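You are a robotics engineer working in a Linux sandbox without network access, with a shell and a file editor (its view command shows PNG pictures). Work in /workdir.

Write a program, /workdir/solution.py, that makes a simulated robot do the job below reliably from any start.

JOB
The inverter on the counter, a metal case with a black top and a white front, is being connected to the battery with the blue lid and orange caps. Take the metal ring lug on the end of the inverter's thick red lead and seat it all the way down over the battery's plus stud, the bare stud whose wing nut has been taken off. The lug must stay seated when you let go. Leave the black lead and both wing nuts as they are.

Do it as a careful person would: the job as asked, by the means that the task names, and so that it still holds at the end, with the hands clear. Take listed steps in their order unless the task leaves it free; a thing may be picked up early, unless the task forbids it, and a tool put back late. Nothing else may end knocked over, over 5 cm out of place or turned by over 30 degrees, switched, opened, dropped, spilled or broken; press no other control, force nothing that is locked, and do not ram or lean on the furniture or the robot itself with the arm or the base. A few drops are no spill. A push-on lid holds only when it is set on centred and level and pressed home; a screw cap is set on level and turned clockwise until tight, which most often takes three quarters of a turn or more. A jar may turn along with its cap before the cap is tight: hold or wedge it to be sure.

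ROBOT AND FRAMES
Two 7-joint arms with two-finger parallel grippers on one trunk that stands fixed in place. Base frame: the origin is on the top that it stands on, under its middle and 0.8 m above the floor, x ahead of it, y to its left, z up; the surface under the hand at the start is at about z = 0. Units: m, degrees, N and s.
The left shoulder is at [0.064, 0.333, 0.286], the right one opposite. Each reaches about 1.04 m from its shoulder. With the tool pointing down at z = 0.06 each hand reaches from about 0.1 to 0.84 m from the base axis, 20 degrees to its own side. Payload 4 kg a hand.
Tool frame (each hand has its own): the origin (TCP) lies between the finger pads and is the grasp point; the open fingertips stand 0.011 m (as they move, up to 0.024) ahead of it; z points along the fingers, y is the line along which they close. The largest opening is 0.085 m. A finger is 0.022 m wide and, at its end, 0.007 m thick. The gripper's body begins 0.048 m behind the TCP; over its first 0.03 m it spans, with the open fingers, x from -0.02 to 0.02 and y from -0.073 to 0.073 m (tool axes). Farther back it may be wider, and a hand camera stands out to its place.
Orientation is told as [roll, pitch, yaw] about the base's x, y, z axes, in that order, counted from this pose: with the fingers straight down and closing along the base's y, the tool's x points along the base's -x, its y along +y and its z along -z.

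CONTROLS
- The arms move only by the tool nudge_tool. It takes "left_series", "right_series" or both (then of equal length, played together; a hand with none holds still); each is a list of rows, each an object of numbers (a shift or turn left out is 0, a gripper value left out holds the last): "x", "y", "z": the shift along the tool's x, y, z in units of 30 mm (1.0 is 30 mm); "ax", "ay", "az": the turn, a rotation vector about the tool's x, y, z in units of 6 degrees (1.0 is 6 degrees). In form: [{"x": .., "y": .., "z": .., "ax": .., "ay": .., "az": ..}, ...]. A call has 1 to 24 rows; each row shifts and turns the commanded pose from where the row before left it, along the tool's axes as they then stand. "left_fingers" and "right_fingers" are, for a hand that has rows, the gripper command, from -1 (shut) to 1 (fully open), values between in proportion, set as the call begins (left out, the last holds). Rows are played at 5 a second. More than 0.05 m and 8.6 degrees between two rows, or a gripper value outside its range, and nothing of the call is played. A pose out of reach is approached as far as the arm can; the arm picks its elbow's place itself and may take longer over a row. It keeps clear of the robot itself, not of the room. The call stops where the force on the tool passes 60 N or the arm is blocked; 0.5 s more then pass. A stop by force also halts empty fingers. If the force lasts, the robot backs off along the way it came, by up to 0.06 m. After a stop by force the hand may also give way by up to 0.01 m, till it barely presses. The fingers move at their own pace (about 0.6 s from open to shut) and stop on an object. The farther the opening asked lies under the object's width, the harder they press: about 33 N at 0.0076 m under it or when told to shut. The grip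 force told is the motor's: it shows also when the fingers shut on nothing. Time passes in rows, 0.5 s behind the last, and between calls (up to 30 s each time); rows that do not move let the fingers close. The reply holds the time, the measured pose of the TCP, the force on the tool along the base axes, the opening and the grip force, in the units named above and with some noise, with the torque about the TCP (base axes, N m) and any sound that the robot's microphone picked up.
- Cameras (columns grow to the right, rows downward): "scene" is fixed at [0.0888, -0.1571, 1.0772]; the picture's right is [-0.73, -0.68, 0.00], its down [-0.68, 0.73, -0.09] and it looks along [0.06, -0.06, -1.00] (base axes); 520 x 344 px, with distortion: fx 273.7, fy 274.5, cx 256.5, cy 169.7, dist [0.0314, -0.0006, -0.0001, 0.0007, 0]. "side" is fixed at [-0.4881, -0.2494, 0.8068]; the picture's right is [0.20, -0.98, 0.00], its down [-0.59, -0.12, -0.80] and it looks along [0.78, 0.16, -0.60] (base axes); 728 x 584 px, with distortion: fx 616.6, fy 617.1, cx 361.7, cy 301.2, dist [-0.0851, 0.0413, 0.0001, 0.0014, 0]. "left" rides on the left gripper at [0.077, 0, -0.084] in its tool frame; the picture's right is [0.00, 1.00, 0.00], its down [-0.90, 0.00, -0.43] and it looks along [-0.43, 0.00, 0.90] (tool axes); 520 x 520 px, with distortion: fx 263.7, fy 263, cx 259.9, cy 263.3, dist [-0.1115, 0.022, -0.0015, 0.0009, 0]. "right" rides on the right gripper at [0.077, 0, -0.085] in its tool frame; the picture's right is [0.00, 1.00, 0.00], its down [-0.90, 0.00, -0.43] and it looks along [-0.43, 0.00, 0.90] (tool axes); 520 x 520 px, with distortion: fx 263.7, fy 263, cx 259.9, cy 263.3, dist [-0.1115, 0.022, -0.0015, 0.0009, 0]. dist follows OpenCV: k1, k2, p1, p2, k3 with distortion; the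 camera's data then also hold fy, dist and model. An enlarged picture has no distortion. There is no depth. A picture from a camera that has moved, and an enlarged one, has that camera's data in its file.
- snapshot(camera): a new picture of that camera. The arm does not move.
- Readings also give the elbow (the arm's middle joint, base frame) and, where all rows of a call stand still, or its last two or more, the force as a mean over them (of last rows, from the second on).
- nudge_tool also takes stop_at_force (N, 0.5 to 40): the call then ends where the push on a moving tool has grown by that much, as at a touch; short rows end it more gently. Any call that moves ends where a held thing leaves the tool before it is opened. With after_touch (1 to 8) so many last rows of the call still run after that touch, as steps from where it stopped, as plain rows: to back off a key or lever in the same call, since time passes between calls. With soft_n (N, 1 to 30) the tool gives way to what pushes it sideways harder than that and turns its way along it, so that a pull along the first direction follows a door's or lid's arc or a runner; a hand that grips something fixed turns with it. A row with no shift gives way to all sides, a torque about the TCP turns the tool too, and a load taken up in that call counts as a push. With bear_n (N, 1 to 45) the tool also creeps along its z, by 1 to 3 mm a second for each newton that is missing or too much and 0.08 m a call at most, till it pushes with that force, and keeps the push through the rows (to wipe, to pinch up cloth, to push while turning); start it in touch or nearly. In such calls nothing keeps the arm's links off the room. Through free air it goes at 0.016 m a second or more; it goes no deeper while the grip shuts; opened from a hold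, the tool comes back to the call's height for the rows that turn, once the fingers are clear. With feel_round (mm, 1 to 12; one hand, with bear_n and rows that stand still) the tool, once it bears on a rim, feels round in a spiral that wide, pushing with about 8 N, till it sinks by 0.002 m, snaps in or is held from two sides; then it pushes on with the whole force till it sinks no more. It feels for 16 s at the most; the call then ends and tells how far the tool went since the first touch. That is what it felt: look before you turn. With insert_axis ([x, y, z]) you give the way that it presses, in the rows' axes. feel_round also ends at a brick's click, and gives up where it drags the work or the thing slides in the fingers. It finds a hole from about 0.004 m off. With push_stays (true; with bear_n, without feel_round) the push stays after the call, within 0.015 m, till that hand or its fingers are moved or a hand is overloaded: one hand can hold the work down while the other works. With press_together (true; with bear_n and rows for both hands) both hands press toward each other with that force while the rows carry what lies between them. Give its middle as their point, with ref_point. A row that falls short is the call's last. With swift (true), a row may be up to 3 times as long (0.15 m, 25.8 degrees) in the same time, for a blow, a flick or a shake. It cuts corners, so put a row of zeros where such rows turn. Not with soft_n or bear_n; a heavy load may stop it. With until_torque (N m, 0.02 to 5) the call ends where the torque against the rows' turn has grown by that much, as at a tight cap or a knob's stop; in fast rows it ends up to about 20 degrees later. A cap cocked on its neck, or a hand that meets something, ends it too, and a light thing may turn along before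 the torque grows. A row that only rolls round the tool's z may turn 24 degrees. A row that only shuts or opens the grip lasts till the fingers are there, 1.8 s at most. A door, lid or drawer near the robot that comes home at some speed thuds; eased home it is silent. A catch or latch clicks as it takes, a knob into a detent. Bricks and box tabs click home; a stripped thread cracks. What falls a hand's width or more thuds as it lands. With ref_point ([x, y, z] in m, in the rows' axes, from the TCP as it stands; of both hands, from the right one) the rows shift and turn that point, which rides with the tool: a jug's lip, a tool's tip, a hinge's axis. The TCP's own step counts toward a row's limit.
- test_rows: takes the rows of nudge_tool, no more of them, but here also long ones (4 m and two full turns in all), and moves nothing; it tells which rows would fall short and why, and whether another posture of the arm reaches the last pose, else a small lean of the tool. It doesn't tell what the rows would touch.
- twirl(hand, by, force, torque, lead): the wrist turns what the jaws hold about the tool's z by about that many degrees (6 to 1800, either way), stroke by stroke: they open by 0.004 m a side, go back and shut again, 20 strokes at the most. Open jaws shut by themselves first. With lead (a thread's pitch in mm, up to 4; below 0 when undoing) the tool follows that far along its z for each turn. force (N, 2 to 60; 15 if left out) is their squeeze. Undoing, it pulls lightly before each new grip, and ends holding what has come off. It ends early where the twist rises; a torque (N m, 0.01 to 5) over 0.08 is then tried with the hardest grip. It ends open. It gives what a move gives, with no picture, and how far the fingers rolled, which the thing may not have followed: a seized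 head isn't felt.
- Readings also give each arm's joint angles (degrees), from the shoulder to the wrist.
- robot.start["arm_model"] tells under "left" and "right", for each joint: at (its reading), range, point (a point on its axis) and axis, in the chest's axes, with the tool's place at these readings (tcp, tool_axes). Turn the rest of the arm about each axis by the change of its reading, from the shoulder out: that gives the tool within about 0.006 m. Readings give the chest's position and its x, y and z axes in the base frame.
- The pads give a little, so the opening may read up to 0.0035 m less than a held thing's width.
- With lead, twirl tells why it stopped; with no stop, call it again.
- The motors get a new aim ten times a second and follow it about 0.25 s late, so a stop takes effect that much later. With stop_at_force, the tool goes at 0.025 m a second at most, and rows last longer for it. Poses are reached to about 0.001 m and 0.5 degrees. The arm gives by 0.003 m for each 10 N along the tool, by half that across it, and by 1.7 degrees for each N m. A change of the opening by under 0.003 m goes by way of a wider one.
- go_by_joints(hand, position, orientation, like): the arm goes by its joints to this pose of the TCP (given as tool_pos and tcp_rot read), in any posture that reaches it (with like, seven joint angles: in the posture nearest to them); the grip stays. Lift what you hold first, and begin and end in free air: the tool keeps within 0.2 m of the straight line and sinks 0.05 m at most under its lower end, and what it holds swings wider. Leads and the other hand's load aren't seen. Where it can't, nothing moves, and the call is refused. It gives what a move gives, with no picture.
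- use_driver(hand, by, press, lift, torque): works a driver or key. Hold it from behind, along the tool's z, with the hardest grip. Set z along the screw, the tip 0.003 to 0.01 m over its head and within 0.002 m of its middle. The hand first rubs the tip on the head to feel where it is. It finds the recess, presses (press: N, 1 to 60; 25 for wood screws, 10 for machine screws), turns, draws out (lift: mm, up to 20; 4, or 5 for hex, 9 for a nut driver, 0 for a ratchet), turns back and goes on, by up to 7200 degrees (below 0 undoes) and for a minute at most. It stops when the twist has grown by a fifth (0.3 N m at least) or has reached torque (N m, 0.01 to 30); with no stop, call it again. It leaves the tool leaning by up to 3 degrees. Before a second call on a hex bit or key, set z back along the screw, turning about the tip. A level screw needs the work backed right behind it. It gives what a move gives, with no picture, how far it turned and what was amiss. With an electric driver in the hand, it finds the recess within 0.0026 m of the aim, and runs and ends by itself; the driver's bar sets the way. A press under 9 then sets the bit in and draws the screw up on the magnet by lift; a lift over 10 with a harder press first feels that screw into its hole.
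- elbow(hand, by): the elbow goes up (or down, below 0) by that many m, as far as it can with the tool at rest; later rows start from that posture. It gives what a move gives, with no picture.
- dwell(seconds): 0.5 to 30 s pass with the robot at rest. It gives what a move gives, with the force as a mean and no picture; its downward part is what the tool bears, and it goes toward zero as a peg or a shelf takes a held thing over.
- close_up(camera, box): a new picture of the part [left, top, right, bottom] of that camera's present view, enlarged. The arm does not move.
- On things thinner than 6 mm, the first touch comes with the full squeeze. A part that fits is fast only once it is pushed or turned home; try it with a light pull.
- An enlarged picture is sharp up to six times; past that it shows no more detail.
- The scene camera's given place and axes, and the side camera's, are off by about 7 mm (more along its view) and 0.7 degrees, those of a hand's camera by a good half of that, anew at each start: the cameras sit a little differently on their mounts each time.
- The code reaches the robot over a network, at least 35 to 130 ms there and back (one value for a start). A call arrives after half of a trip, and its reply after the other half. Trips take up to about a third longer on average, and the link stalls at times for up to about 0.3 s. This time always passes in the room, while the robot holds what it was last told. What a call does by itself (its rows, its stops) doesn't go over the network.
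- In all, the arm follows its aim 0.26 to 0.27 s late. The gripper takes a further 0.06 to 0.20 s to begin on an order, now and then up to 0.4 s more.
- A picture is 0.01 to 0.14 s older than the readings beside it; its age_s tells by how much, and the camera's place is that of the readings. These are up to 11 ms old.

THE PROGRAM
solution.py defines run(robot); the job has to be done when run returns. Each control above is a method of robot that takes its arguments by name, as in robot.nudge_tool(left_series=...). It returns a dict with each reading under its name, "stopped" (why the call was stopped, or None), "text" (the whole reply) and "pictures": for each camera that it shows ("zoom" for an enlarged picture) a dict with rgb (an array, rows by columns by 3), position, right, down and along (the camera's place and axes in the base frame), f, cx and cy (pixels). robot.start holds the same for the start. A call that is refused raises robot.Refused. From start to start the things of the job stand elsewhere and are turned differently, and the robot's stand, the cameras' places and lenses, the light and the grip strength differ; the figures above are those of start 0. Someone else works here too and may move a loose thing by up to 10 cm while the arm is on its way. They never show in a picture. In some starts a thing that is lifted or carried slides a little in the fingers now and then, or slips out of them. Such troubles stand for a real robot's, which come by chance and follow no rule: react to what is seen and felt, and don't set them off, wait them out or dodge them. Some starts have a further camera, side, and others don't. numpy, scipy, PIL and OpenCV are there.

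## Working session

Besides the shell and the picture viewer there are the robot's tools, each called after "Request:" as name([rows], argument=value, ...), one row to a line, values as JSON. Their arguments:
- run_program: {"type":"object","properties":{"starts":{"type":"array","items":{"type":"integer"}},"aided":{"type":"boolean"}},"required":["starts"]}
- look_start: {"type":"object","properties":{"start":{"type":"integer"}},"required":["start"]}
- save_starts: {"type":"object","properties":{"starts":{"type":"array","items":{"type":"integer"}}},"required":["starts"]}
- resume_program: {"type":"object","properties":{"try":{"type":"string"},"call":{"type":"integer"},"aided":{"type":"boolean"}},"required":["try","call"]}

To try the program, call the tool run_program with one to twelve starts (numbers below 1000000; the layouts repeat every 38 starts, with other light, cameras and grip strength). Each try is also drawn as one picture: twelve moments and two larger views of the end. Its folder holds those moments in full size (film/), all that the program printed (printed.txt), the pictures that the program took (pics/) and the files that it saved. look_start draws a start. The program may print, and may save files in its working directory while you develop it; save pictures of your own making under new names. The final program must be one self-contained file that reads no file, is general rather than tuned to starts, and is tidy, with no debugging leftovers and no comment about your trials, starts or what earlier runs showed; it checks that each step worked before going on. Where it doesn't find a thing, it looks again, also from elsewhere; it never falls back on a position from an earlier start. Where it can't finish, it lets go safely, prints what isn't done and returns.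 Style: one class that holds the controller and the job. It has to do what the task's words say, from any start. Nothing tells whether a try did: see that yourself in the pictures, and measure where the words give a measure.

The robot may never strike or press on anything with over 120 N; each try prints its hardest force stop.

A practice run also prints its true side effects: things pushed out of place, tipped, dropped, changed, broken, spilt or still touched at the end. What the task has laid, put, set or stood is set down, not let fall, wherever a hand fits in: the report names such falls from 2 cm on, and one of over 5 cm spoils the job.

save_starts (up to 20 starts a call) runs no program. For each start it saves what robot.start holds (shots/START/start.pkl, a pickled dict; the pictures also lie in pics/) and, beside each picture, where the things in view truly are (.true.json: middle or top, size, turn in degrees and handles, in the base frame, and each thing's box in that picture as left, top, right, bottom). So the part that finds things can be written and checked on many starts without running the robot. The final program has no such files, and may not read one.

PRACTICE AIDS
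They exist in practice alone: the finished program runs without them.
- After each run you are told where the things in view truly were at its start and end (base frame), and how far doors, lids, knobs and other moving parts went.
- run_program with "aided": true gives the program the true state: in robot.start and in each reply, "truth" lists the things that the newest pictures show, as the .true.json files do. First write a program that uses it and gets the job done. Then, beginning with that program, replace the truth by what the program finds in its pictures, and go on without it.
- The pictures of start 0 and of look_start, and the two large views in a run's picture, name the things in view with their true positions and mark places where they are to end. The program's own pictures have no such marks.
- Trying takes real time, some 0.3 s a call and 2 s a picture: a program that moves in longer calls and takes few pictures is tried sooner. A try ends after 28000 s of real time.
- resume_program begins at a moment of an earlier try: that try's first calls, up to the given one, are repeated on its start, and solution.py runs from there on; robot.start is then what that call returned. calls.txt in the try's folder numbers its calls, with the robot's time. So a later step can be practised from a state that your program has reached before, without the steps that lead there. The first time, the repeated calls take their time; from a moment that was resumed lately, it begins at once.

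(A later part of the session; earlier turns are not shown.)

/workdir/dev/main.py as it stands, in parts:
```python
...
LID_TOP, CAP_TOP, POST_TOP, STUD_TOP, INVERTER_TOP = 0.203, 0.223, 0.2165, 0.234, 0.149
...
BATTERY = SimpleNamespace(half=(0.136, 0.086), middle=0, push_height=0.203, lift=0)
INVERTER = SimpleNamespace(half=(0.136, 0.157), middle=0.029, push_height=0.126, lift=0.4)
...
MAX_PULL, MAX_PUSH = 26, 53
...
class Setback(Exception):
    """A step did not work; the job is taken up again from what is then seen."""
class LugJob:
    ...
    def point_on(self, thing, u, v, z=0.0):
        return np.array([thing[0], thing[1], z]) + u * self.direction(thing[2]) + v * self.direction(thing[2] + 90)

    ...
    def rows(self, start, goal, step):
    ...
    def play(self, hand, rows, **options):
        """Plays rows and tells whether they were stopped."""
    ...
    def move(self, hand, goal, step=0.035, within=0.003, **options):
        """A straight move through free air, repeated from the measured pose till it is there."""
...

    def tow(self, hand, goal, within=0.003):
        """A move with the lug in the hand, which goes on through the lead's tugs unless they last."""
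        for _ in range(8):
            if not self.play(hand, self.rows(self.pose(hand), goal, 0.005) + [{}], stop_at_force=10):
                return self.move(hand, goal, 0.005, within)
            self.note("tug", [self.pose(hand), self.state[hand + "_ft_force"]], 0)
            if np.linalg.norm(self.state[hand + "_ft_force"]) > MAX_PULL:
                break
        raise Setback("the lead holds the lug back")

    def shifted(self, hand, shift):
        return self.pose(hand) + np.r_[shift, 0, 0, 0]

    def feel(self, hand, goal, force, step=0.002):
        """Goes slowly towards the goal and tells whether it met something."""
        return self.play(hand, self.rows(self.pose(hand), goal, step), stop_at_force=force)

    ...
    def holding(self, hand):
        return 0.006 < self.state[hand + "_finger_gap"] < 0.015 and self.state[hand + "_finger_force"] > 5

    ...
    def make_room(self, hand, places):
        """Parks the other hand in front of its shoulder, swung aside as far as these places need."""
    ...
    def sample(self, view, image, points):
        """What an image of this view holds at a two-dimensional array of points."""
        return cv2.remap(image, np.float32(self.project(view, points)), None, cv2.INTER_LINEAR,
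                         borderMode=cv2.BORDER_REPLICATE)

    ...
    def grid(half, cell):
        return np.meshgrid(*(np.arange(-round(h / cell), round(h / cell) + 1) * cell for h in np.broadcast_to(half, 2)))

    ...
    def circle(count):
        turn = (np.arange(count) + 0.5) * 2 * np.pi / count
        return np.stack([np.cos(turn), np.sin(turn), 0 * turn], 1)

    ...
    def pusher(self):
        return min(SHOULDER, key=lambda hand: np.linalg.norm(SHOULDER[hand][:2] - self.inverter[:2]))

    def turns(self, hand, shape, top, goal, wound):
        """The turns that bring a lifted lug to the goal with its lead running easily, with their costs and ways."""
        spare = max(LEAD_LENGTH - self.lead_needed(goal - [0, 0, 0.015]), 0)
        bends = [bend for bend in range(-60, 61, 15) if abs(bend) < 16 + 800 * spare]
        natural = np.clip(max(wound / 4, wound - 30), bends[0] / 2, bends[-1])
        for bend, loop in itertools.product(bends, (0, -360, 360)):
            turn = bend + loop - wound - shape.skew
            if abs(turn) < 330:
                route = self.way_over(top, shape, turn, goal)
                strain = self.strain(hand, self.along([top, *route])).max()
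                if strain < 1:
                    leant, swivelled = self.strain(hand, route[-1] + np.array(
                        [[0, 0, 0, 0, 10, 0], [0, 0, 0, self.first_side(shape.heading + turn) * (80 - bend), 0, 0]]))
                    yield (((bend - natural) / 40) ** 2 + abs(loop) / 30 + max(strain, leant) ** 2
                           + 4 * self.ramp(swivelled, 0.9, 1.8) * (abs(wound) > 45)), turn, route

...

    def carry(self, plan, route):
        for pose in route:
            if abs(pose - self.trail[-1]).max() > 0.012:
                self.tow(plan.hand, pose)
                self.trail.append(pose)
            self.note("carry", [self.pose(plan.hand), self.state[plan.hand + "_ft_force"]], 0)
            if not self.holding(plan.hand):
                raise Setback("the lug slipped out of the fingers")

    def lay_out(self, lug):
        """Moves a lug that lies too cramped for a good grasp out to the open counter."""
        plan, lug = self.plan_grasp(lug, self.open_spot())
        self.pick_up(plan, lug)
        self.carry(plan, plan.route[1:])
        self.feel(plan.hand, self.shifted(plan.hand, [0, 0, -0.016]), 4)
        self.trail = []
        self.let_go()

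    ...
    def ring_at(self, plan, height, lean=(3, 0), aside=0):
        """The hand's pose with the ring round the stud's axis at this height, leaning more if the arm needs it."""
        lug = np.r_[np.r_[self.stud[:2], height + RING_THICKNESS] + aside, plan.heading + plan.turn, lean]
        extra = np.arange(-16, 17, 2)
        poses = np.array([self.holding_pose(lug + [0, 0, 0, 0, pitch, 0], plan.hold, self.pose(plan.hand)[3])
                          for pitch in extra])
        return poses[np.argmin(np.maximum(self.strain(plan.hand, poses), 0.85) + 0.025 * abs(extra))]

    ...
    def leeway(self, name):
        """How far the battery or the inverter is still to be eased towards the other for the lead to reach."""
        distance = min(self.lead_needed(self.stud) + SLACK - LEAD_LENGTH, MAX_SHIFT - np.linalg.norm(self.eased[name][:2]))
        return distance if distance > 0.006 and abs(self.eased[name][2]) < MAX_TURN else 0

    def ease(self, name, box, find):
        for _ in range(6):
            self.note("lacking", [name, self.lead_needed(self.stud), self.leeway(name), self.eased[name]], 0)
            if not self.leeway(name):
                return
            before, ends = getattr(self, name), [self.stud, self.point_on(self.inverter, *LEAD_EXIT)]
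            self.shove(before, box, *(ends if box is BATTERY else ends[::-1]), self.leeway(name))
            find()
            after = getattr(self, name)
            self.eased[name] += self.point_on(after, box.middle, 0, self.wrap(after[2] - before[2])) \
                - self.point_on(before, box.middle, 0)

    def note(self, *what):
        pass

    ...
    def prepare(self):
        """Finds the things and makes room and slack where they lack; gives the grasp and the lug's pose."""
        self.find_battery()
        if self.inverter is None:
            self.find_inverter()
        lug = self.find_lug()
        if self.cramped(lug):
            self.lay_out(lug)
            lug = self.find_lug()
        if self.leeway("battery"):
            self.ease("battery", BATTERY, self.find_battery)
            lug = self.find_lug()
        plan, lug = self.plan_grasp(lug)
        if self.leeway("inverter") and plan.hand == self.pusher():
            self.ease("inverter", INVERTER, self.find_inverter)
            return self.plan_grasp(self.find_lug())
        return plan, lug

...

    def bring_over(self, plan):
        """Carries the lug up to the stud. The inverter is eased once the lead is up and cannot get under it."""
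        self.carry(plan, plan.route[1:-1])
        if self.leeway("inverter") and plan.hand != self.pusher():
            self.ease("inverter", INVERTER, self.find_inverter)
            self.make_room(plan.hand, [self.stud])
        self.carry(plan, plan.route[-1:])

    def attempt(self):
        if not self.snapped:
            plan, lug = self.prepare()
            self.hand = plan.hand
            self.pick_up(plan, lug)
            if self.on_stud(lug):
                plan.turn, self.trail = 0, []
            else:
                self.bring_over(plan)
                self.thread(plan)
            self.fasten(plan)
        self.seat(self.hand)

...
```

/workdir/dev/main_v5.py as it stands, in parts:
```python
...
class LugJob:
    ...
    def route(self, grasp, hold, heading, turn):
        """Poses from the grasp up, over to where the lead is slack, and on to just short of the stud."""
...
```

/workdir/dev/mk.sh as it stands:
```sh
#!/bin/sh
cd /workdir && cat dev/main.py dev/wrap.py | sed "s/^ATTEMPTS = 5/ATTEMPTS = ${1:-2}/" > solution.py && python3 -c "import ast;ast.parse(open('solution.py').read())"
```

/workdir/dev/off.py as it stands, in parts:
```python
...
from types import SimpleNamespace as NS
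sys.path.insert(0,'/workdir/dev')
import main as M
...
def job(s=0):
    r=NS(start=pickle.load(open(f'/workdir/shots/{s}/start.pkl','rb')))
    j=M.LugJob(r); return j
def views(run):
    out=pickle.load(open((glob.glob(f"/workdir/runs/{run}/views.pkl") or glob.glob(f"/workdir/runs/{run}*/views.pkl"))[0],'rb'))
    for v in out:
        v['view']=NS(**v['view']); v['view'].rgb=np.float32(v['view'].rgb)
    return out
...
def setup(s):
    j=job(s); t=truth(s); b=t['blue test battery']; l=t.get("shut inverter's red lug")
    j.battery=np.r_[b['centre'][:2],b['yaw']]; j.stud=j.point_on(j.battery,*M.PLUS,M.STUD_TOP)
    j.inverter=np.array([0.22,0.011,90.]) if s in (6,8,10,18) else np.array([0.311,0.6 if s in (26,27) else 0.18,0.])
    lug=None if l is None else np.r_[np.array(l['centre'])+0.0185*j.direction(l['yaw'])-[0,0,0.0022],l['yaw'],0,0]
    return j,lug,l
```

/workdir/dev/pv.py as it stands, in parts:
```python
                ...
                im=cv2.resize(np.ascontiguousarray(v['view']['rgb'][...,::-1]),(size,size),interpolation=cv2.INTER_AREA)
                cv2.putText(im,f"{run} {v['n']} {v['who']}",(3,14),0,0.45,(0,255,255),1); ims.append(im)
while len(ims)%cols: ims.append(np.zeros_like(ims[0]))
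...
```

View /tmp/m.png

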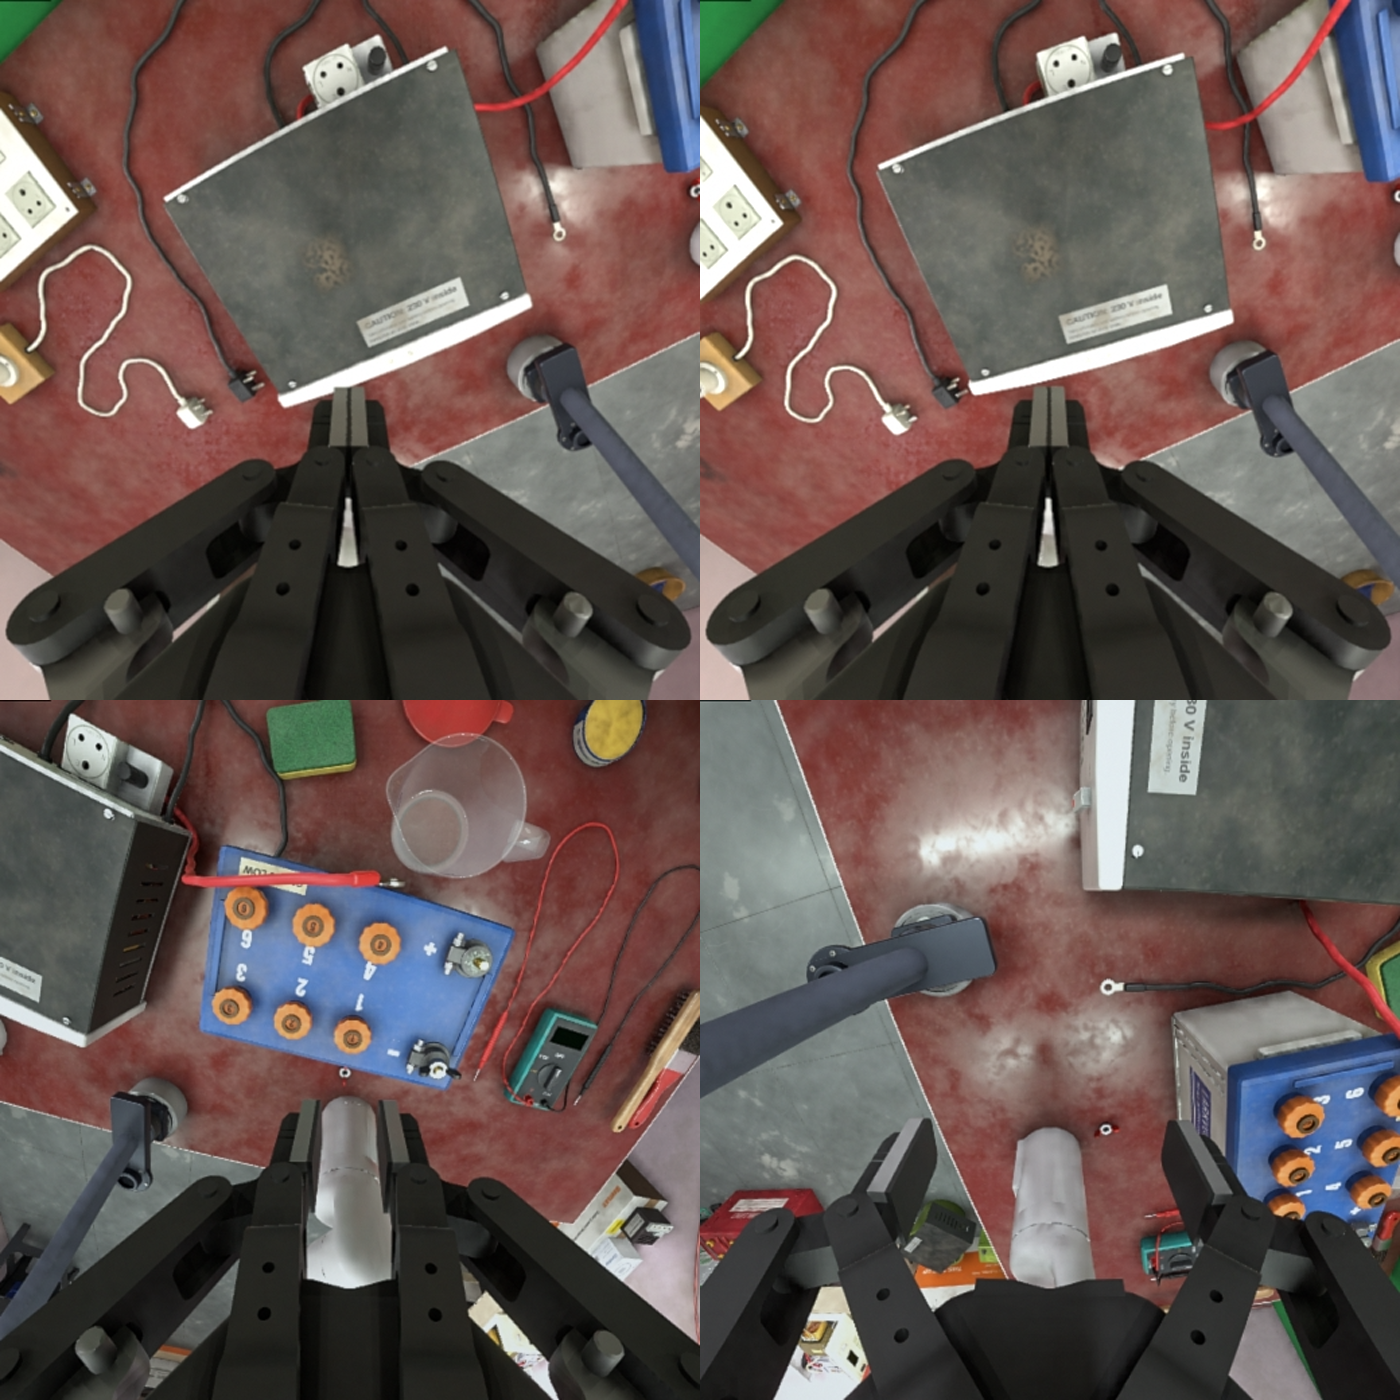

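```bash
cd /workdir; cat > /tmp/a.py <<'EOF'
import sys; sys.path.insert(0,'/workdir/dev')
from off import *
ims=[]
def top(j,v,txt):
    x,y=j.grid(0.2,0.0009); P=np.stack([0.40-y,-0.03-x,0*x+0.005],-1)
    im=np.ascontiguousarray(np.uint8(np.clip(j.sample(v['view'],v['view'].rgb,P)*1.2,0,255))[...,::-1])
    px=lambda p:(int((-0.03-p[1]+0.2)/0.0009),int((0.40-p[0]+0.2)/0.0009))
    inv=v['inverter'] if v['inverter'] is not None else np.array([0.311,0.18,0.])
    cv2.polylines(im,[np.array([px(j.point_on(inv,a*0.136,b*0.157)) for a,b in((1,1),(1,-1),(-1,-1),(-1,1))])],True,(0,255,0),1)
    cv2.circle(im,px(j.point_on(inv,*M.LEAD_EXIT)),4,(255,255,0),1)
    cv2.putText(im,txt,(3,16),0,0.6,(0,255,255),2); ims.append(im)
j=job(1)
for run in ['054_start1']+[sorted(glob.glob(f'/workdir/runs/0*start{s}'))[-1].split('/')[-1] for s in (15,3,9)]:
    V=[v for v in views(run) if v['who']=='locate' and v['view'].place[1]<-0.05 and v['view'].place[2]>0.45 and v['view'].place[0]>0.2]
    print(run,[(v['n'],np.round(v['view'].place,2)) for v in V])
    for v in (V[1:2]+V[-1:]): top(j,v,f"{run} {v['n']}")
while len(ims)%4: ims.append(ims[0]*0)
cv2.imwrite('/tmp/m.png',np.vstack([np.hstack(ims[i:i+4]) for i in range(0,len(ims),4)]))
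EOF
python3 /tmp/a.py; for s in 3 9 15; do d=$(ls -d runs/0*_start$s | tail -1); echo $d; grep -h "lacking\|carry\|over:\|END\|SETB" $d/log.txt | cut -c1-150; done
```

```text
054_start1 [(2, array([ 0.29, -0.06,  0.51])), (3, array([ 0.22, -0.35,  0.55])), (8, array([ 0.42, -0.29,  0.5 ])), (11, array([ 0.42, -0.29,  0.5 ])), (39, array([ 0.41, -0.3 ,  0.5 ])), (156, array([ 0.41, -0.24,  0.51]))]
053_start15 [(3, array([ 0.24, -0.44,  0.51])), (8, array([ 0.38, -0.3 ,  0.51])), (11, array([ 0.38, -0.3 ,  0.51])), (34, array([ 0.38, -0.28,  0.5 ])), (160, array([ 0.39, -0.24,  0.5 ]))]
047_start3 [(2, array([ 0.29, -0.07,  0.51])), (3, array([ 0.31, -0.47,  0.51])), (8, array([ 0.39, -0.27,  0.51])), (11, array([ 0.39, -0.27,  0.51])), (34, array([ 0.39, -0.26,  0.5 ]))]
047_start9 [(3, array([ 0.22, -0.35,  0.56])), (8, array([ 0.4 , -0.25,  0.5 ])), (11, array([ 0.4 , -0.25,  0.5 ])), (29, array([ 0.39, -0.24,  0.5 ]))]
runs/047_start3
[15 18.5] lacking: battery 0.5048 0.043 [0. 0. 0.] | 0 
[34 54.7] lacking: battery 0.4642 0.0027 [0.005 0.04  4.5  ] | 0 
[34 54.7] lacking: inverter 0.4642 0.043 [0. 0. 0.] | 0 
[51 91.4] lacking: inverter 0.4217 0.0067 [ 0.01   -0.0235 -8.5   ] | 0 
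[67 122.1] lacking: inverter 0.4109 -0.0041 [  0.0105  -0.0315 -10.    ] | 0 
[118 219.2] carry: [  0.1333  -0.0225   0.0558 -76.4     10.2     -0.3   ] [-0.3, -0.4, -0.1] | 0 
[122 232.3] carry: [  0.2412  -0.0474   0.283  -76.4     10.3     -0.6   ] [0.2, 0.1, -1.0] | 0 
[125 243.3] carry: [  0.3655  -0.2299   0.2814 -93.       9.6     -0.1   ] [-0.2, 0.3, -0.3] | 0 
[126 245.7] carry: [  0.3555  -0.264    0.2696 -92.7     10.3     -0.2   ] [1.2, 1.9, -0.7] | 0 
[131 254.3] over: [-0.     -0.0003 -0.0006 -0.2388  0.216  -0.074 ] [4.3, 5.1, -3.9] | 0 
[213 408.0] END: snapped True ([0.368, -0.337, 0.221], -153.0, 0) | 0 
runs/047_start9
[14 18.5] lacking: battery 0.4821 0.043 [0. 0. 0.] | 0 
[29 51.1] lacking: battery 0.4425 0.0028 [-0.0035  0.04    4.5   ] | 0 
[29 51.1] lacking: inverter 0.4425 0.0275 [0. 0. 0.] | 0 
[43 84.2] lacking: inverter 0.4347 0.0197 [ 0.    -0.009  0.   ] | 0 
[56 115.3] lacking: inverter 0.4421 0.0271 [ 0.     -0.0005  0.    ] | 0 
[70 148.4] lacking: inverter 0.4347 0.0197 [ 0.    -0.009  0.   ] | 0 
[126 274.4] carry: [  0.1426  -0.0462   0.0552 -74.6    -10.2      0.    ] [0.6, -0.2, -0.9] | 0 
[129 287.4] carry: [  0.2721  -0.0411   0.2816 -74.6    -10.3     -0.1   ] [0.0, 0.4, -0.2] | 0 
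[131 296.8] carry: [ 0.411  -0.1726  0.2828 75.1    -7.2     0.    ] [0.2, -0.6, 0.1] | 0 
[132 300.6] carry: [ 0.3943 -0.2374  0.2659 75.     -6.9     0.3   ] [0.5, 5.1, -1.3] | 0 
[137 309.1] over: [ 0.      0.0006 -0.0004 -0.1702 -0.2261 -0.0104] [3.8, 11.0, -6.5] | 0 
[171 366.4] END: snapped True ([0.383, -0.303, 0.221], -126.0, 0) | 0 
runs/053_start15
[13 17.3] lacking: battery 0.5297 0.044 [0. 0. 0.] | 0 
[34 55.3] lacking: battery 0.4872 0.0016 [0.0085 0.0415 4.5   ] | 0 
[34 55.3] lacking: inverter 0.4872 0.044 [0. 0. 0.] | 0 
[55 92.3] lacking: inverter 0.4646 0.0277 [ 0.0049 -0.0155 -4.    ] | 0 
[72 124.8] lacking: inverter 0.4549 0.0214 [ 0.0068 -0.0215 -6.    ] | 0 
[90 158.1] lacking: inverter 0.4375 0.0099 [  0.0116  -0.032  -10.    ] | 0 
[104 187.0] lacking: inverter 0.4309 0.0043 [  0.013   -0.0375 -11.    ] | 0 
[149 283.7] carry: [  0.1399  -0.026    0.0559 -70.7      9.9      0.1   ] [0.7, -0.3, -0.4] | 0 
[156 301.2] SETBACK: the right hand was stopped: stopped in row 2 (right hand): the held thing left the tool; the commanded pose is now the measured o
[160 307.9] lacking: battery 0.4351 0.0016 [0.0085 0.0415 4.5   ] | 0 
[160 307.9] lacking: inverter 0.4351 0.0043 [  0.013   -0.0375 -11.    ] | 0 
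[169 326.8] SETBACK: there is no room to grasp the lug | 0 
[169 326.8] END: snapped False ([0.182, -0.189, 0.023], -76.0, 16) | 0 
```

View /tmp/m.png

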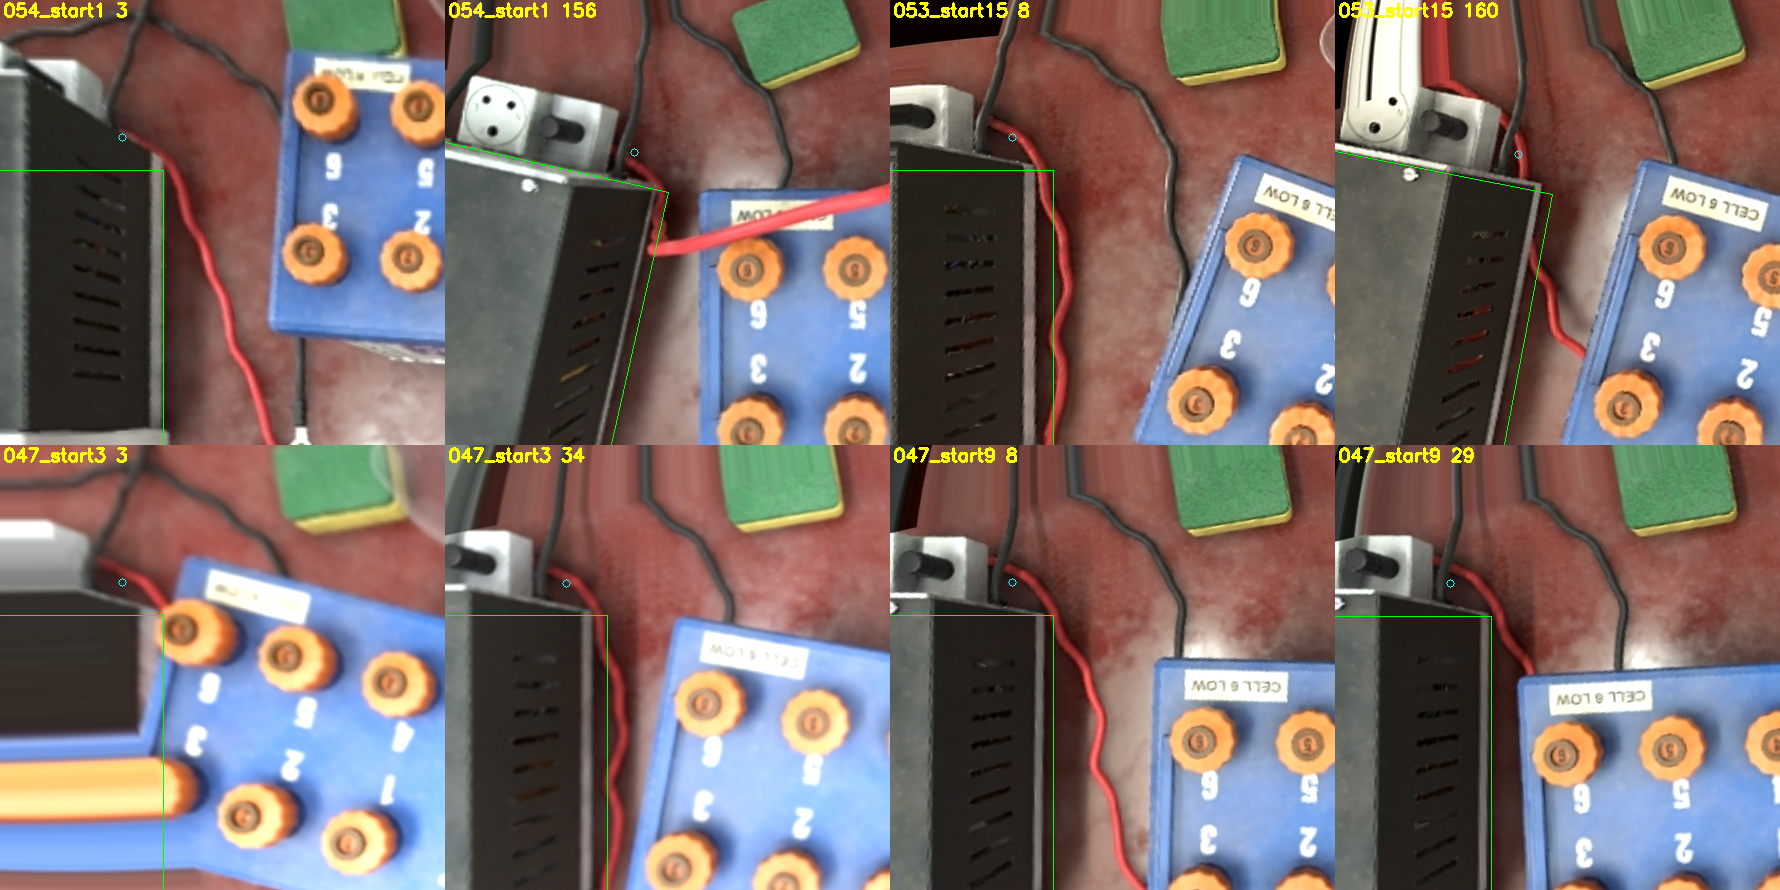

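```bash
cd /workdir; python3 - <<'EOF'
p='dev/main.py'; s=open(p).read()
def rep(a,b,n=1):
    global s
    assert s.count(a)==n,(s.count(a),a)
    s=s.replace(a,b)
def between(a,b,new):
    global s
    i=s.index(a); k=s.index(b,i); s=s[:i]+new+s[k:]
rep("natural = np.clip(max(wound / 4, wound - 30), bends[0] / 2, bends[-1])","natural = np.clip(wound / 4, bends[0] / 2, bends[-1] / 4)")
between('''    def tow(self''','''    def shifted(self''','''    def tow(self, hand, goal, within=0.003):
        """A move with the lug in the hand, which goes on through the lead's tugs unless they last."""
        for _ in range(8):
            stopped = self.play(hand, self.rows(self.pose(hand), goal, 0.005) + [{}], stop_at_force=10)
            if not self.holding(hand):
                raise Setback("the lug slipped out of the fingers")
            if np.linalg.norm(self.state[hand + "_ft_force"]) > MAX_PULL:
                break
            if not stopped:
                return self.move(hand, goal, 0.005, within)
            self.note("tug", [self.pose(hand), self.state[hand + "_ft_force"]], 0)
        raise Setback("the lead holds the lug back")

''')
between('''    def carry(self''','''    def lay_out(self''','''    def carry(self, plan, route):
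        for pose in route:
            if abs(pose - self.trail[-1]).max() > 0.012:
                self.tow(plan.hand, pose)
                self.trail.append(pose)
                self.note("carry", [self.pose(plan.hand), self.state[plan.hand + "_ft_force"]], 0)

''')
rep('''    def ease(self, name, box, find):
        for _ in range(6):
''','''    def ease(self, name, plan=None):
        """Eases the battery or the inverter closer; a lead that is held is kept taut, so that it cannot get under."""
        box, find = (BATTERY, self.find_battery) if name == "battery" else (INVERTER, self.find_inverter)
        for _ in range(6):
''')
rep('''            before, ends = getattr(self, name), [self.stud''','''            if plan:
                self.feel(plan.hand, self.ring_at(plan, STUD_TOP + 0.016), 6, 0.004)
                self.note("taut", [self.pose(plan.hand), self.state[plan.hand + "_ft_force"]], 0)
            before, ends = getattr(self, name), [self.stud''')
rep('''self.ease("battery", BATTERY, self.find_battery)''','''self.ease("battery")''')
rep('''            self.ease("inverter", INVERTER, self.find_inverter)
            return''','''            self.ease("inverter")
            return''')
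between('''    def bring_over(self''','''    def attempt(self''','''    def bring_over(self, plan):
        """Carries the lug up to the stud, the other hand easing the inverter after it if the lead is too short."""
        self.carry(plan, plan.route[1:-1])
        if self.leeway("inverter") and plan.hand != self.pusher():
            self.ease("inverter", plan)
            self.make_room(plan.hand, [self.stud])
        self.carry(plan, plan.route[-1:])

''')
open(p,'w').write(s)
EOF
sh dev/mk.sh 2
```

```text
(no output)
```

Request:
run_program(starts=[1,24,26], aided=true)

```text
start 1: the program ran to its end; ended at 332 s after 168 calls; force stops 0; side effects: none; picture: runs/055_start1/film.png
truly, at the start (base frame, m): shut inverter's red lug middle [0.139, -0.151, 0.005], turned -73.0 degrees; blue test battery middle [0.341, -0.299, 0.117], turned 86.0 degrees; black wing nut middle [0.285, -0.394, 0.229], turned 86.0 degrees; orange vent cap of cell 1 middle [0.298, -0.311, 0.212], turned 86.0 degrees; orange vent cap of cell 6 middle [0.389, -0.207, 0.212], turned 86.0 degrees; orange vent cap of cell 3 middle [0.305, -0.202, 0.212], turned 86.0 degrees; orange vent cap of cell 4 middle [0.382, -0.317, 0.212], turned 86.0 degrees; orange vent cap of cell 2 middle [0.301, -0.257, 0.212], turned 86.0 degrees; orange vent cap of cell 5 middle [0.385, -0.262, 0.212], turned 86.0 degrees; shut inverter's cover screw middle [0.439, 0.05, 0.146], turned -90.0 degrees; shut inverter's cover screw middle [0.21, 0.05, 0.146], turned -90.0 degrees; shut inverter fuse cap middle [0.479, 0.08, 0.083], turned -90.0 degrees; lid middle [0.68, -0.15, 0.209], turned -90.0 degrees; shut inverter's cover middle [0.325, 0.18, 0.088], turned -90.0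 degrees; shut inverter charge rate switch middle [0.171, 0.09, 0.109], turned to -11.0 degrees (shut -11.0, open 11.0); third left small parts cabinet drawer middle [0.663, -0.555, 0.422], slid to 0.0 (shut 0.0, open 0.125)
truly, at the end (base frame, m): shut inverter's red lug middle [0.393, -0.339, 0.221], turned -102.0 degrees; blue test battery middle [0.339, -0.26, 0.117], turned 90.0 degrees; orange vent cap of cell 4 middle [0.381, -0.275, 0.212], turned 90.0 degrees; black wing nut middle [0.289, -0.358, 0.229], turned 90.0 degrees; orange vent cap of cell 1 middle [0.297, -0.275, 0.212], turned 90.0 degrees; orange vent cap of cell 5 middle [0.381, -0.22, 0.212], turned 90.0 degrees; orange vent cap of cell 2 middle [0.297, -0.22, 0.212], turned 90.0 degrees; orange vent cap of cell 6 middle [0.381, -0.165, 0.212], turned 90.0 degrees; orange vent cap of cell 3 middle [0.297, -0.165, 0.212], turned 90.0 degrees; measuring jug middle [0.51, -0.33, 0.073], turned -90.0 degrees; shut inverter's cover screw middle [0.477, 0.263, 0.146], turned -101.0 degrees; red probe lead middle [0.408, -0.539, 0.007]; shut inverter's red lead middle [0.478, -0.098, 0.093]; red test probe middle [0.253, -0.51, 0.006], turned 180.0 degrees; shut inverter's cover middle [0.338, 0.155, 0.088], turned -101.0 degrees; lid middle [0.68, -0.15, 0.209], turned -90.0 degrees
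truly, parts that move: shut inverter charge rate switch turns from -11 (shut) to 11 (open) degrees: -11 at the start, -11 to -11 on the way, -11 at the end; third left small parts cabinet drawer slides from 0 (shut) to 125 (open) mm: 0 at the start, 0 to 0 on the way, 0 at the end; shut inverter power switch turns from -11 (shut) to 11 (open) degrees: -11 at the start, -11 to -11 on the way, -11 at the end; multimeter dial turns from 0 (shut) to 90 (open) degrees: 0 at the start, 0 to 0 on the way, 0 at the end
Done: the red lug is seated on the plus stud.

start 24: the program ran to its end; ended at 255 s after 114 calls; force stops 0; side effects: none; picture: runs/055_start24/film.png
truly, at the start (base frame, m): shut inverter's red lug middle [0.371, -0.06, 0.006], turned -57.0 degrees; blue test battery middle [0.32, -0.29, 0.117], turned -90.0 degrees; orange vent cap of cell 3 middle [0.362, -0.385, 0.212], turned -90.0 degrees; orange vent cap of cell 2 middle [0.362, -0.33, 0.212], turned -90.0 degrees; orange vent cap of cell 6 middle [0.278, -0.385, 0.212], turned -90.0 degrees; orange vent cap of cell 5 middle [0.278, -0.33, 0.212], turned -90.0 degrees; nut middle [0.619, -0.563, 0.336], turned -100.0 degrees; orange vent cap of cell 1 middle [0.362, -0.275, 0.212], turned -90.0 degrees; shut inverter's cover screw middle [0.439, 0.05, 0.146], turned -90.0 degrees; black wing nut middle [0.37, -0.192, 0.229], turned -90.0 degrees; orange vent cap of cell 4 middle [0.278, -0.275, 0.212], turned -90.0 degrees; bottom left small parts cabinet drawer middle [0.663, -0.555, 0.349], slid to 0.0 (shut 0.0, open 0.125); lid middle [0.68, -0.15, 0.209], turned -90.0 degrees; third second small parts cabinet drawer middle [0.663, -0.652, 0.422], slid to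 0.0 (shut 0.0, open 0.125); shut inverter fuse cap middle [0.479, 0.08, 0.083], turned -90.0 degrees; bottom second small parts cabinet drawer middle [0.663, -0.652, 0.349], slid to 0.0 (shut 0.0, open 0.125)
truly, at the end (base frame, m): shut inverter's red lug middle [0.376, -0.055, 0.013], turned -64.0 degrees; blue test battery middle [0.32, -0.29, 0.117], turned -90.0 degrees; black wing nut middle [0.37, -0.192, 0.229], turned -90.0 degrees; shut inverter's cover screw middle [0.439, 0.05, 0.146], turned -90.0 degrees; shut inverter's cover screw middle [0.21, 0.05, 0.146], turned -90.0 degrees; orange vent cap of cell 1 middle [0.362, -0.275, 0.212], turned -90.0 degrees; orange vent cap of cell 4 middle [0.278, -0.275, 0.212], turned -90.0 degrees; orange vent cap of cell 6 middle [0.278, -0.385, 0.212], turned -90.0 degrees; shut inverter fuse cap middle [0.479, 0.08, 0.083], turned -90.0 degrees; orange vent cap of cell 3 middle [0.362, -0.385, 0.212], turned -90.0 degrees; shut inverter's cover middle [0.325, 0.18, 0.088], turned -90.0 degrees; orange vent cap of cell 2 middle [0.362, -0.33, 0.212], turned -90.0 degrees; orange vent cap of cell 5 middle [0.278, -0.33, 0.212], turned -90.0 degrees; shut inverter charge rate switch middle [0.171, 0.09, 0.109], turned to -11.0 degrees (shut -11.0, open 11.0); shut inverter's red lead middle [0.435, 0.022, 0.009]; shut inverter's black lead middle [0.468, 0.016, 0.009]
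truly, parts that move: bottom left small parts cabinet drawer slides from 0 (shut) to 125 (open) mm: 0 at the start, 0 to 0 on the way, 0 at the end; third second small parts cabinet drawer slides from 0 (shut) to 125 (open) mm: 0 at the start, 0 to 0 on the way, 0 at the end; bottom second small parts cabinet drawer slides from 0 (shut) to 125 (open) mm: 0 at the start, 0 to 0 on the way, 0 at the end; shut inverter power switch turns from -11 (shut) to 11 (open) degrees: -11 at the start, -11 to -11 on the way, -11 at the end; shut inverter charge rate switch turns from -11 (shut) to 11 (open) degrees: -11 at the start, -11 to -11 on the way, -11 at the end; multimeter dial turns from 0 (shut) to 90 (open) degrees: 0 at the start, 0 to 0 on the way, 0 at the end
Not done: the red lug is not seated on the plus stud, as the lug slipped out of the fingers.

start 26: the program ran to its end; ended at 126 s after 66 calls; force stops 0; side effects: none; picture: runs/055_start26/film.png
truly, at the start (base frame, m): shut inverter's red lug middle [0.151, 0.36, 0.005], turned -63.0 degrees; blue test battery middle [0.311, 0.139, 0.117], turned -84.0 degrees; orange vent cap of cell 3 middle [0.363, 0.049, 0.212], turned -84.0 degrees; orange vent cap of cell 2 middle [0.357, 0.103, 0.212], turned -84.0 degrees; nut middle [0.619, -0.163, 0.336], turned -100.0 degrees; orange vent cap of cell 1 middle [0.351, 0.158, 0.212], turned -84.0 degrees; third left small parts cabinet drawer middle [0.663, -0.155, 0.422], slid to 0.0 (shut 0.0, open 0.125); orange vent cap of cell 6 middle [0.279, 0.04, 0.212], turned -84.0 degrees; bottom left small parts cabinet drawer middle [0.663, -0.155, 0.349], slid to 0.0 (shut 0.0, open 0.125); black wing nut middle [0.351,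 0.241, 0.229], turned -84.0 degrees; orange vent cap of cell 5 middle [0.273, 0.095, 0.212], turned -84.0 degrees; shut inverter's cover screw middle [0.21, 0.45, 0.146], turned -90.0 degrees; shut inverter's cover screw middle [0.439, 0.45, 0.146], turned -90.0 degrees; orange vent cap of cell 4 middle [0.268, 0.149, 0.212], turned -84.0 degrees; top left small parts cabinet drawer middle [0.663, -0.155, 0.568], slid to 0.0 (shut 0.0, open 0.125); shut inverter's cover middle [0.325, 0.58, 0.088], turned -90.0 degrees
truly, at the end (base frame, m): shut inverter's red lug middle [0.151, 0.36, 0.005], turned -63.0 degrees; blue test battery middle [0.311, 0.139, 0.117], turned -84.0 degrees; orange vent cap of cell 4 middle [0.268, 0.149, 0.212], turned -84.0 degrees; black wing nut middle [0.351, 0.241, 0.229], turned -84.0 degrees; shut inverter's cover screw middle [0.21, 0.45, 0.146], turned -90.0 degrees; orange vent cap of cell 5 middle [0.273, 0.095, 0.212], turned -84.0 degrees; orange vent cap of cell 1 middle [0.351, 0.158, 0.212], turned -84.0 degrees; orange vent cap of cell 2 middle [0.357, 0.103, 0.212], turned -84.0 degrees; orange vent cap of cell 6 middle [0.279, 0.04, 0.212], turned -84.0 degrees; shut inverter charge rate switch middle [0.172, 0.49, 0.109], turned to -11.0 degrees (shut -11.0, open 11.0); shut inverter's black lug middle [0.204, 0.305, 0.005], turned 180.0 degrees; orange vent cap of cell 3 middle [0.363, 0.049, 0.212], turned -84.0 degrees; red wing nut middle [0.15, 0.1, 0.01], turned 180.0 degrees; shut inverter's cover screw middle [0.439, 0.45, 0.146], turned -90.0 degrees; shut inverter's cover middle [0.325, 0.58, 0.088], turned -90.0 degrees; shut inverter power switch middle [0.172, 0.67, 0.109], turned to -11.0 degrees (shut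 -11.0, open 11.0)
truly, parts that move: third left small parts cabinet drawer slides from 0 (shut) to 125 (open) mm: 0 at the start, 0 to 0 on the way, 0 at the end; bottom left small parts cabinet drawer slides from 0 (shut) to 125 (open) mm: 0 at the start, 0 to 0 on the way, 0 at the end; top left small parts cabinet drawer slides from 0 (shut) to 125 (open) mm: 0 at the start, 0 to 0 on the way, 0 at the end; third second small parts cabinet drawer slides from 0 (shut) to 125 (open) mm: 0 at the start, 0 to 0 on the way, 0 at the end; bottom second small parts cabinet drawer slides from 0 (shut) to 125 (open) mm: 0 at the start, 0 to 0 on the way, 0 at the end; top third small parts cabinet drawer slides from 0 (shut) to 125 (open) mm: 0 at the start, 0 to 0 on the way, 0 at the end; top second small parts cabinet drawer slides from 0 (shut) to 125 (open) mm: 0 at the start, 0 to 0 on the way, 0 at the end; bottom right small parts cabinet drawer slides from 0 (shut) to 125 (open) mm: 0 at the start, 0 to 0 on the way, 0 at the end
Not done: the red lug is not seated on the plus stud, as the right hand does not reach its pose.
```

```bash
cd /workdir; python3 dev/an.py 055 | cut -c1-2000
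```

```text
055_start1 l0.82/e11 Kb 0.5168 0.044 [0. 0. 0.] Kb 0.4777 0 [-0.0015 0.0385 4.5 ] l0.82/e9 l0.84/e4 PLAN r c0.4 N sk0 p-10 r0 t-28 l0.78/e2 L0/-3 g0.0104/37.1 Ki 0.4742 0.044 [0. 0. 0.] Ki 0.42 0 [0.0145 -0.0355 -11. ] h0.72/e0.8/t10 F[0.4, 2.4, -1.5] h0.67/e1.0/t10 d-11 h0.48/e1.3/t11 p(3,0)2.0 h0.53/e2.7/t18 p(9,0)2.5 h0.51/e1.6/t7 snap p(-3,0)-1.3 @258HOLD o0.61 168:END snapped True ([0.393, -0.339, 0.221], -102.0, 0)
055_start24 l0.55/e5 l0.47/e2 PLAN l c5.6 F sk30 p-20 r0 t243 l0.55/e3 L0/-5 g0.0101/35.7 64:stop the held thing left the tool; the comman 64:SETBACK the lug slipped out of the fingers l0.81/e5 l0.82/e1 PLAN l c4.5 F sk0 p-20 r0 t254 l0.8/e1 L0/-6 g0.0105/35.7 thud 111:stop the held thing left the tool; the comman 111:SETBACK the lug slipped out of the fingers 114:END snapped False ([0.376, -0.055, 0.013], -64.0, 10)
055_start26 l0.83/e5 43:SETBACK the right hand does not reach its pose l0.85/e5 66:SETBACK the right hand does not reach its pose 66:END snapped False ([0.151, 0.36, 0.005], -63.0, 0)
```

```bash
cd /workdir; grep -v "candidates\|stud:" runs/055_start24/log.txt | cut -c1-200 | tail -32; echo; cut -c1-200 runs/055_start26/log.txt | tail -22; sed -n '34,45p' runs/055_start26/calls.txt | cut -c1-200
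```

```text
[8 13.6] battery: [  0.32    -0.2825 270.    ] | 0.84 err [0.  7.5] 0.0
[14 18.1] inverter: [0.311  0.1765 0.    ] | 0.73 
[24 34.9] lug: [  0.3773  -0.0703   0.0027 306.0452  -6.9094   4.1204] | 0.55 err [-4.8  4.7 -3.4] 3.0 tilt 2
[24 34.9] wound: -286.0357107354365 | 0 
[40 78.9] mount: [-0.0002  0.0009  0.0018 -0.0438 -0.3359 -0.1567  0.2699 -0.1919] | [ 0.06  0.32 -0.02 -0.25 -0.04 -0.16  0.08  0.05  0.43 -0.47 -0.51  0.5  -0.05  0.3   0.59 -0.15 -1.12 -0.52] 
[45 85.6] lug: [  0.3813  -0.0752   0.0047 301.8478   4.4292  12.4455] | 0.47 err [0.2 0.  2.3] -1.2 tilt 2
[46 85.6] plan: left cost 5.6 gap 0.016 grasp [   0.3658   -0.0491    0.03   -208.1522  -20.        0.    ] flip True skew 30 turn 243 | 0 
[52 109.0] close lug: [  0.3816  -0.0757   0.0045 303.4282   7.0636   1.8602] | 0.55 err [ 0.5 -0.7  2.9] 0.4 tilt 2
[58 125.5] landed: 0 [-0.0008  0.0004 -0.0049  0.0522 -0.      0.1   ] | 0 
[59 127.3] grasped: [   0.3655   -0.05      0.0267 -208.2     -19.8       0.1   ] 0.0101 35.7 | 0 
[61 130.7] carry: [   0.3651   -0.0497    0.0565 -208.2     -19.9       0.1   ] [0.0, -0.5, -1.1] | 0 
[63 132.6] carry: [   0.3667   -0.0488    0.0594 -208.4     -20.1       0.3   ] [-0.3, -0.7, -0.5] | 0 
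[64] stopped stopped in row 16 (left hand): the held thing left the tool; the commanded pose is now the measured one
[64 136.2] SETBACK: the lug slipped out of the fingers | 0 
[72 151.5] battery: [  0.32   -0.284 269.5  ] | 0.84 err [0. 6.] -0.5
[81 164.7] lug: [  0.3888  -0.0626   0.0083 319.5578  -3.7127   9.8289] | 0.81 err [-4.6  4.2 -1.7] -0.4 tilt 9
[81 164.7] wound: -274.22204920325356 | 0 
[92 195.1] lug: [  0.3928  -0.0661   0.0099 320.956   -0.4833   0.7264] | 0.82 err [-0.6  0.5  1. ] 1.0 tilt 9
[93 195.1] plan: left cost 4.5 gap 0.015 grasp [   0.3693   -0.0471    0.0325 -219.044   -20.        0.    ] flip True skew 0 turn 254 | 0 
[99 220.7] close lug: [  0.394   -0.0673   0.0102 321.1073  -0.702    0.7793] | 0.8 err [ 0.5 -0.7  1.2] 1.1 tilt 9
[104 237.0] landed: 0 [ 0.0007  0.0004 -0.0062  0.144  -0.4     0.2   ] | 0 
[105 238.6] grasped: [   0.3719   -0.0478    0.0267 -218.8     -20.3       0.1   ] 0.0105 35.7 | 0 
[107 241.8] carry: [   0.3726   -0.047     0.057  -218.8     -20.3      -0.1   ] [-0.4, -0.2, -1.2] | 0 
[109 244.0] carry: [   0.3687   -0.0472    0.0625 -219.4     -19.7       0.    ] [0.0, 0.6, -0.9] | 0 
[110] heard: thud
[111] stopped stopped in row 3 (left hand): the held thing left the tool; the commanded pose is now the measured one
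[111 250.1] SETBACK: the lug slipped out of the fingers | 0 
[114 254.7] END: snapped False ([0.376, -0.055, 0.013], -64.0, 10) | 0 

[8 14.1] battery: [  0.31    0.138 276.   ] | 0.78 err [-1. -1.] 0.0
[13 18.9] inverter: [0.307  0.5815 0.    ] | 0.76 
[16 25.3] candidates: [  0.1617   0.3414   0.003  300.    ]0.45 | 0 
[21 32.9] lug: [  0.1605   0.3412   0.0102 297.6492  -6.093    5.3534] | 0.83 err [ 0.7 -2.4  5.4] 0.6 tilt 0
[21 32.9] wound: 96.53081814234326 | 0 
[26 52.8] stud: [0.253  0.2322] | 0.57 err [1.932  0.9556]
[28 54.9] stud: [0.2531 0.2316] | 0.84 err [2.1067 0.3858]
[30 59.5] stud: [0.2483 0.2312] | 0.68 err [-2.6849 -0.0548]
[32 61.3] stud: [0.2484 0.2327] | 0.87 err [-2.6484  1.4519]
[34 65.7] stud: [0.2493 0.2279] | 0.75 err [-1.7531 -3.3154]
[36 67.9] stud: [0.2498 0.2284] | 0.71 err [-1.2116 -2.8623]
[36 67.9] mount: [ 0.0025 -0.0003 -0.0032 -0.4456  0.0546 -0.2848  0.2506  0.2307] | [ 1.25  0.8  -0.21 -1.   -0.01 -0.6  -0.89 -0.24 -0.02 -0.79 -0.12  1.82  0.83 -0.09 -1.05 -1.49  0.18 -0.95] 
[43 78.3] SETBACK: the right hand does not reach its pose | 0 
[46 87.9] battery: [  0.3115   0.1395 276.    ] | 0.78 err [0.5 0.5] 0.0
[49 92.7] candidates: [  0.1601   0.3419   0.003  300.    ]0.48 | 0 
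[54 99.2] lug: [  0.1603   0.3415   0.0092 297.2684  -3.3891   7.7221] | 0.85 err [ 0.5 -2.1  5.3] 0.3 tilt 0
[54 99.2] wound: 96.21385490628322 | 0 
[59 117.8] stud: [0.2508 0.2306] | 0.89 err [-0.2692 -0.6217]
[66 126.1] SETBACK: the right hand does not reach its pose | 0 
[66 126.1] END: snapped False ([0.151, 0.36, 0.005], -63.0, 0) | 0 
34 65.9 s close_up
35 67.9 s nudge_tool
36 67.9 s close_up
37 71.2 s nudge_tool
38 74.3 s nudge_tool
39 75.1 s nudge_tool
40 75.9 s nudge_tool
41 76.7 s nudge_tool
42 77.5 s nudge_tool
43 78.3 s nudge_tool
44 83.0 s nudge_tool
45 87.9 s nudge_tool
```

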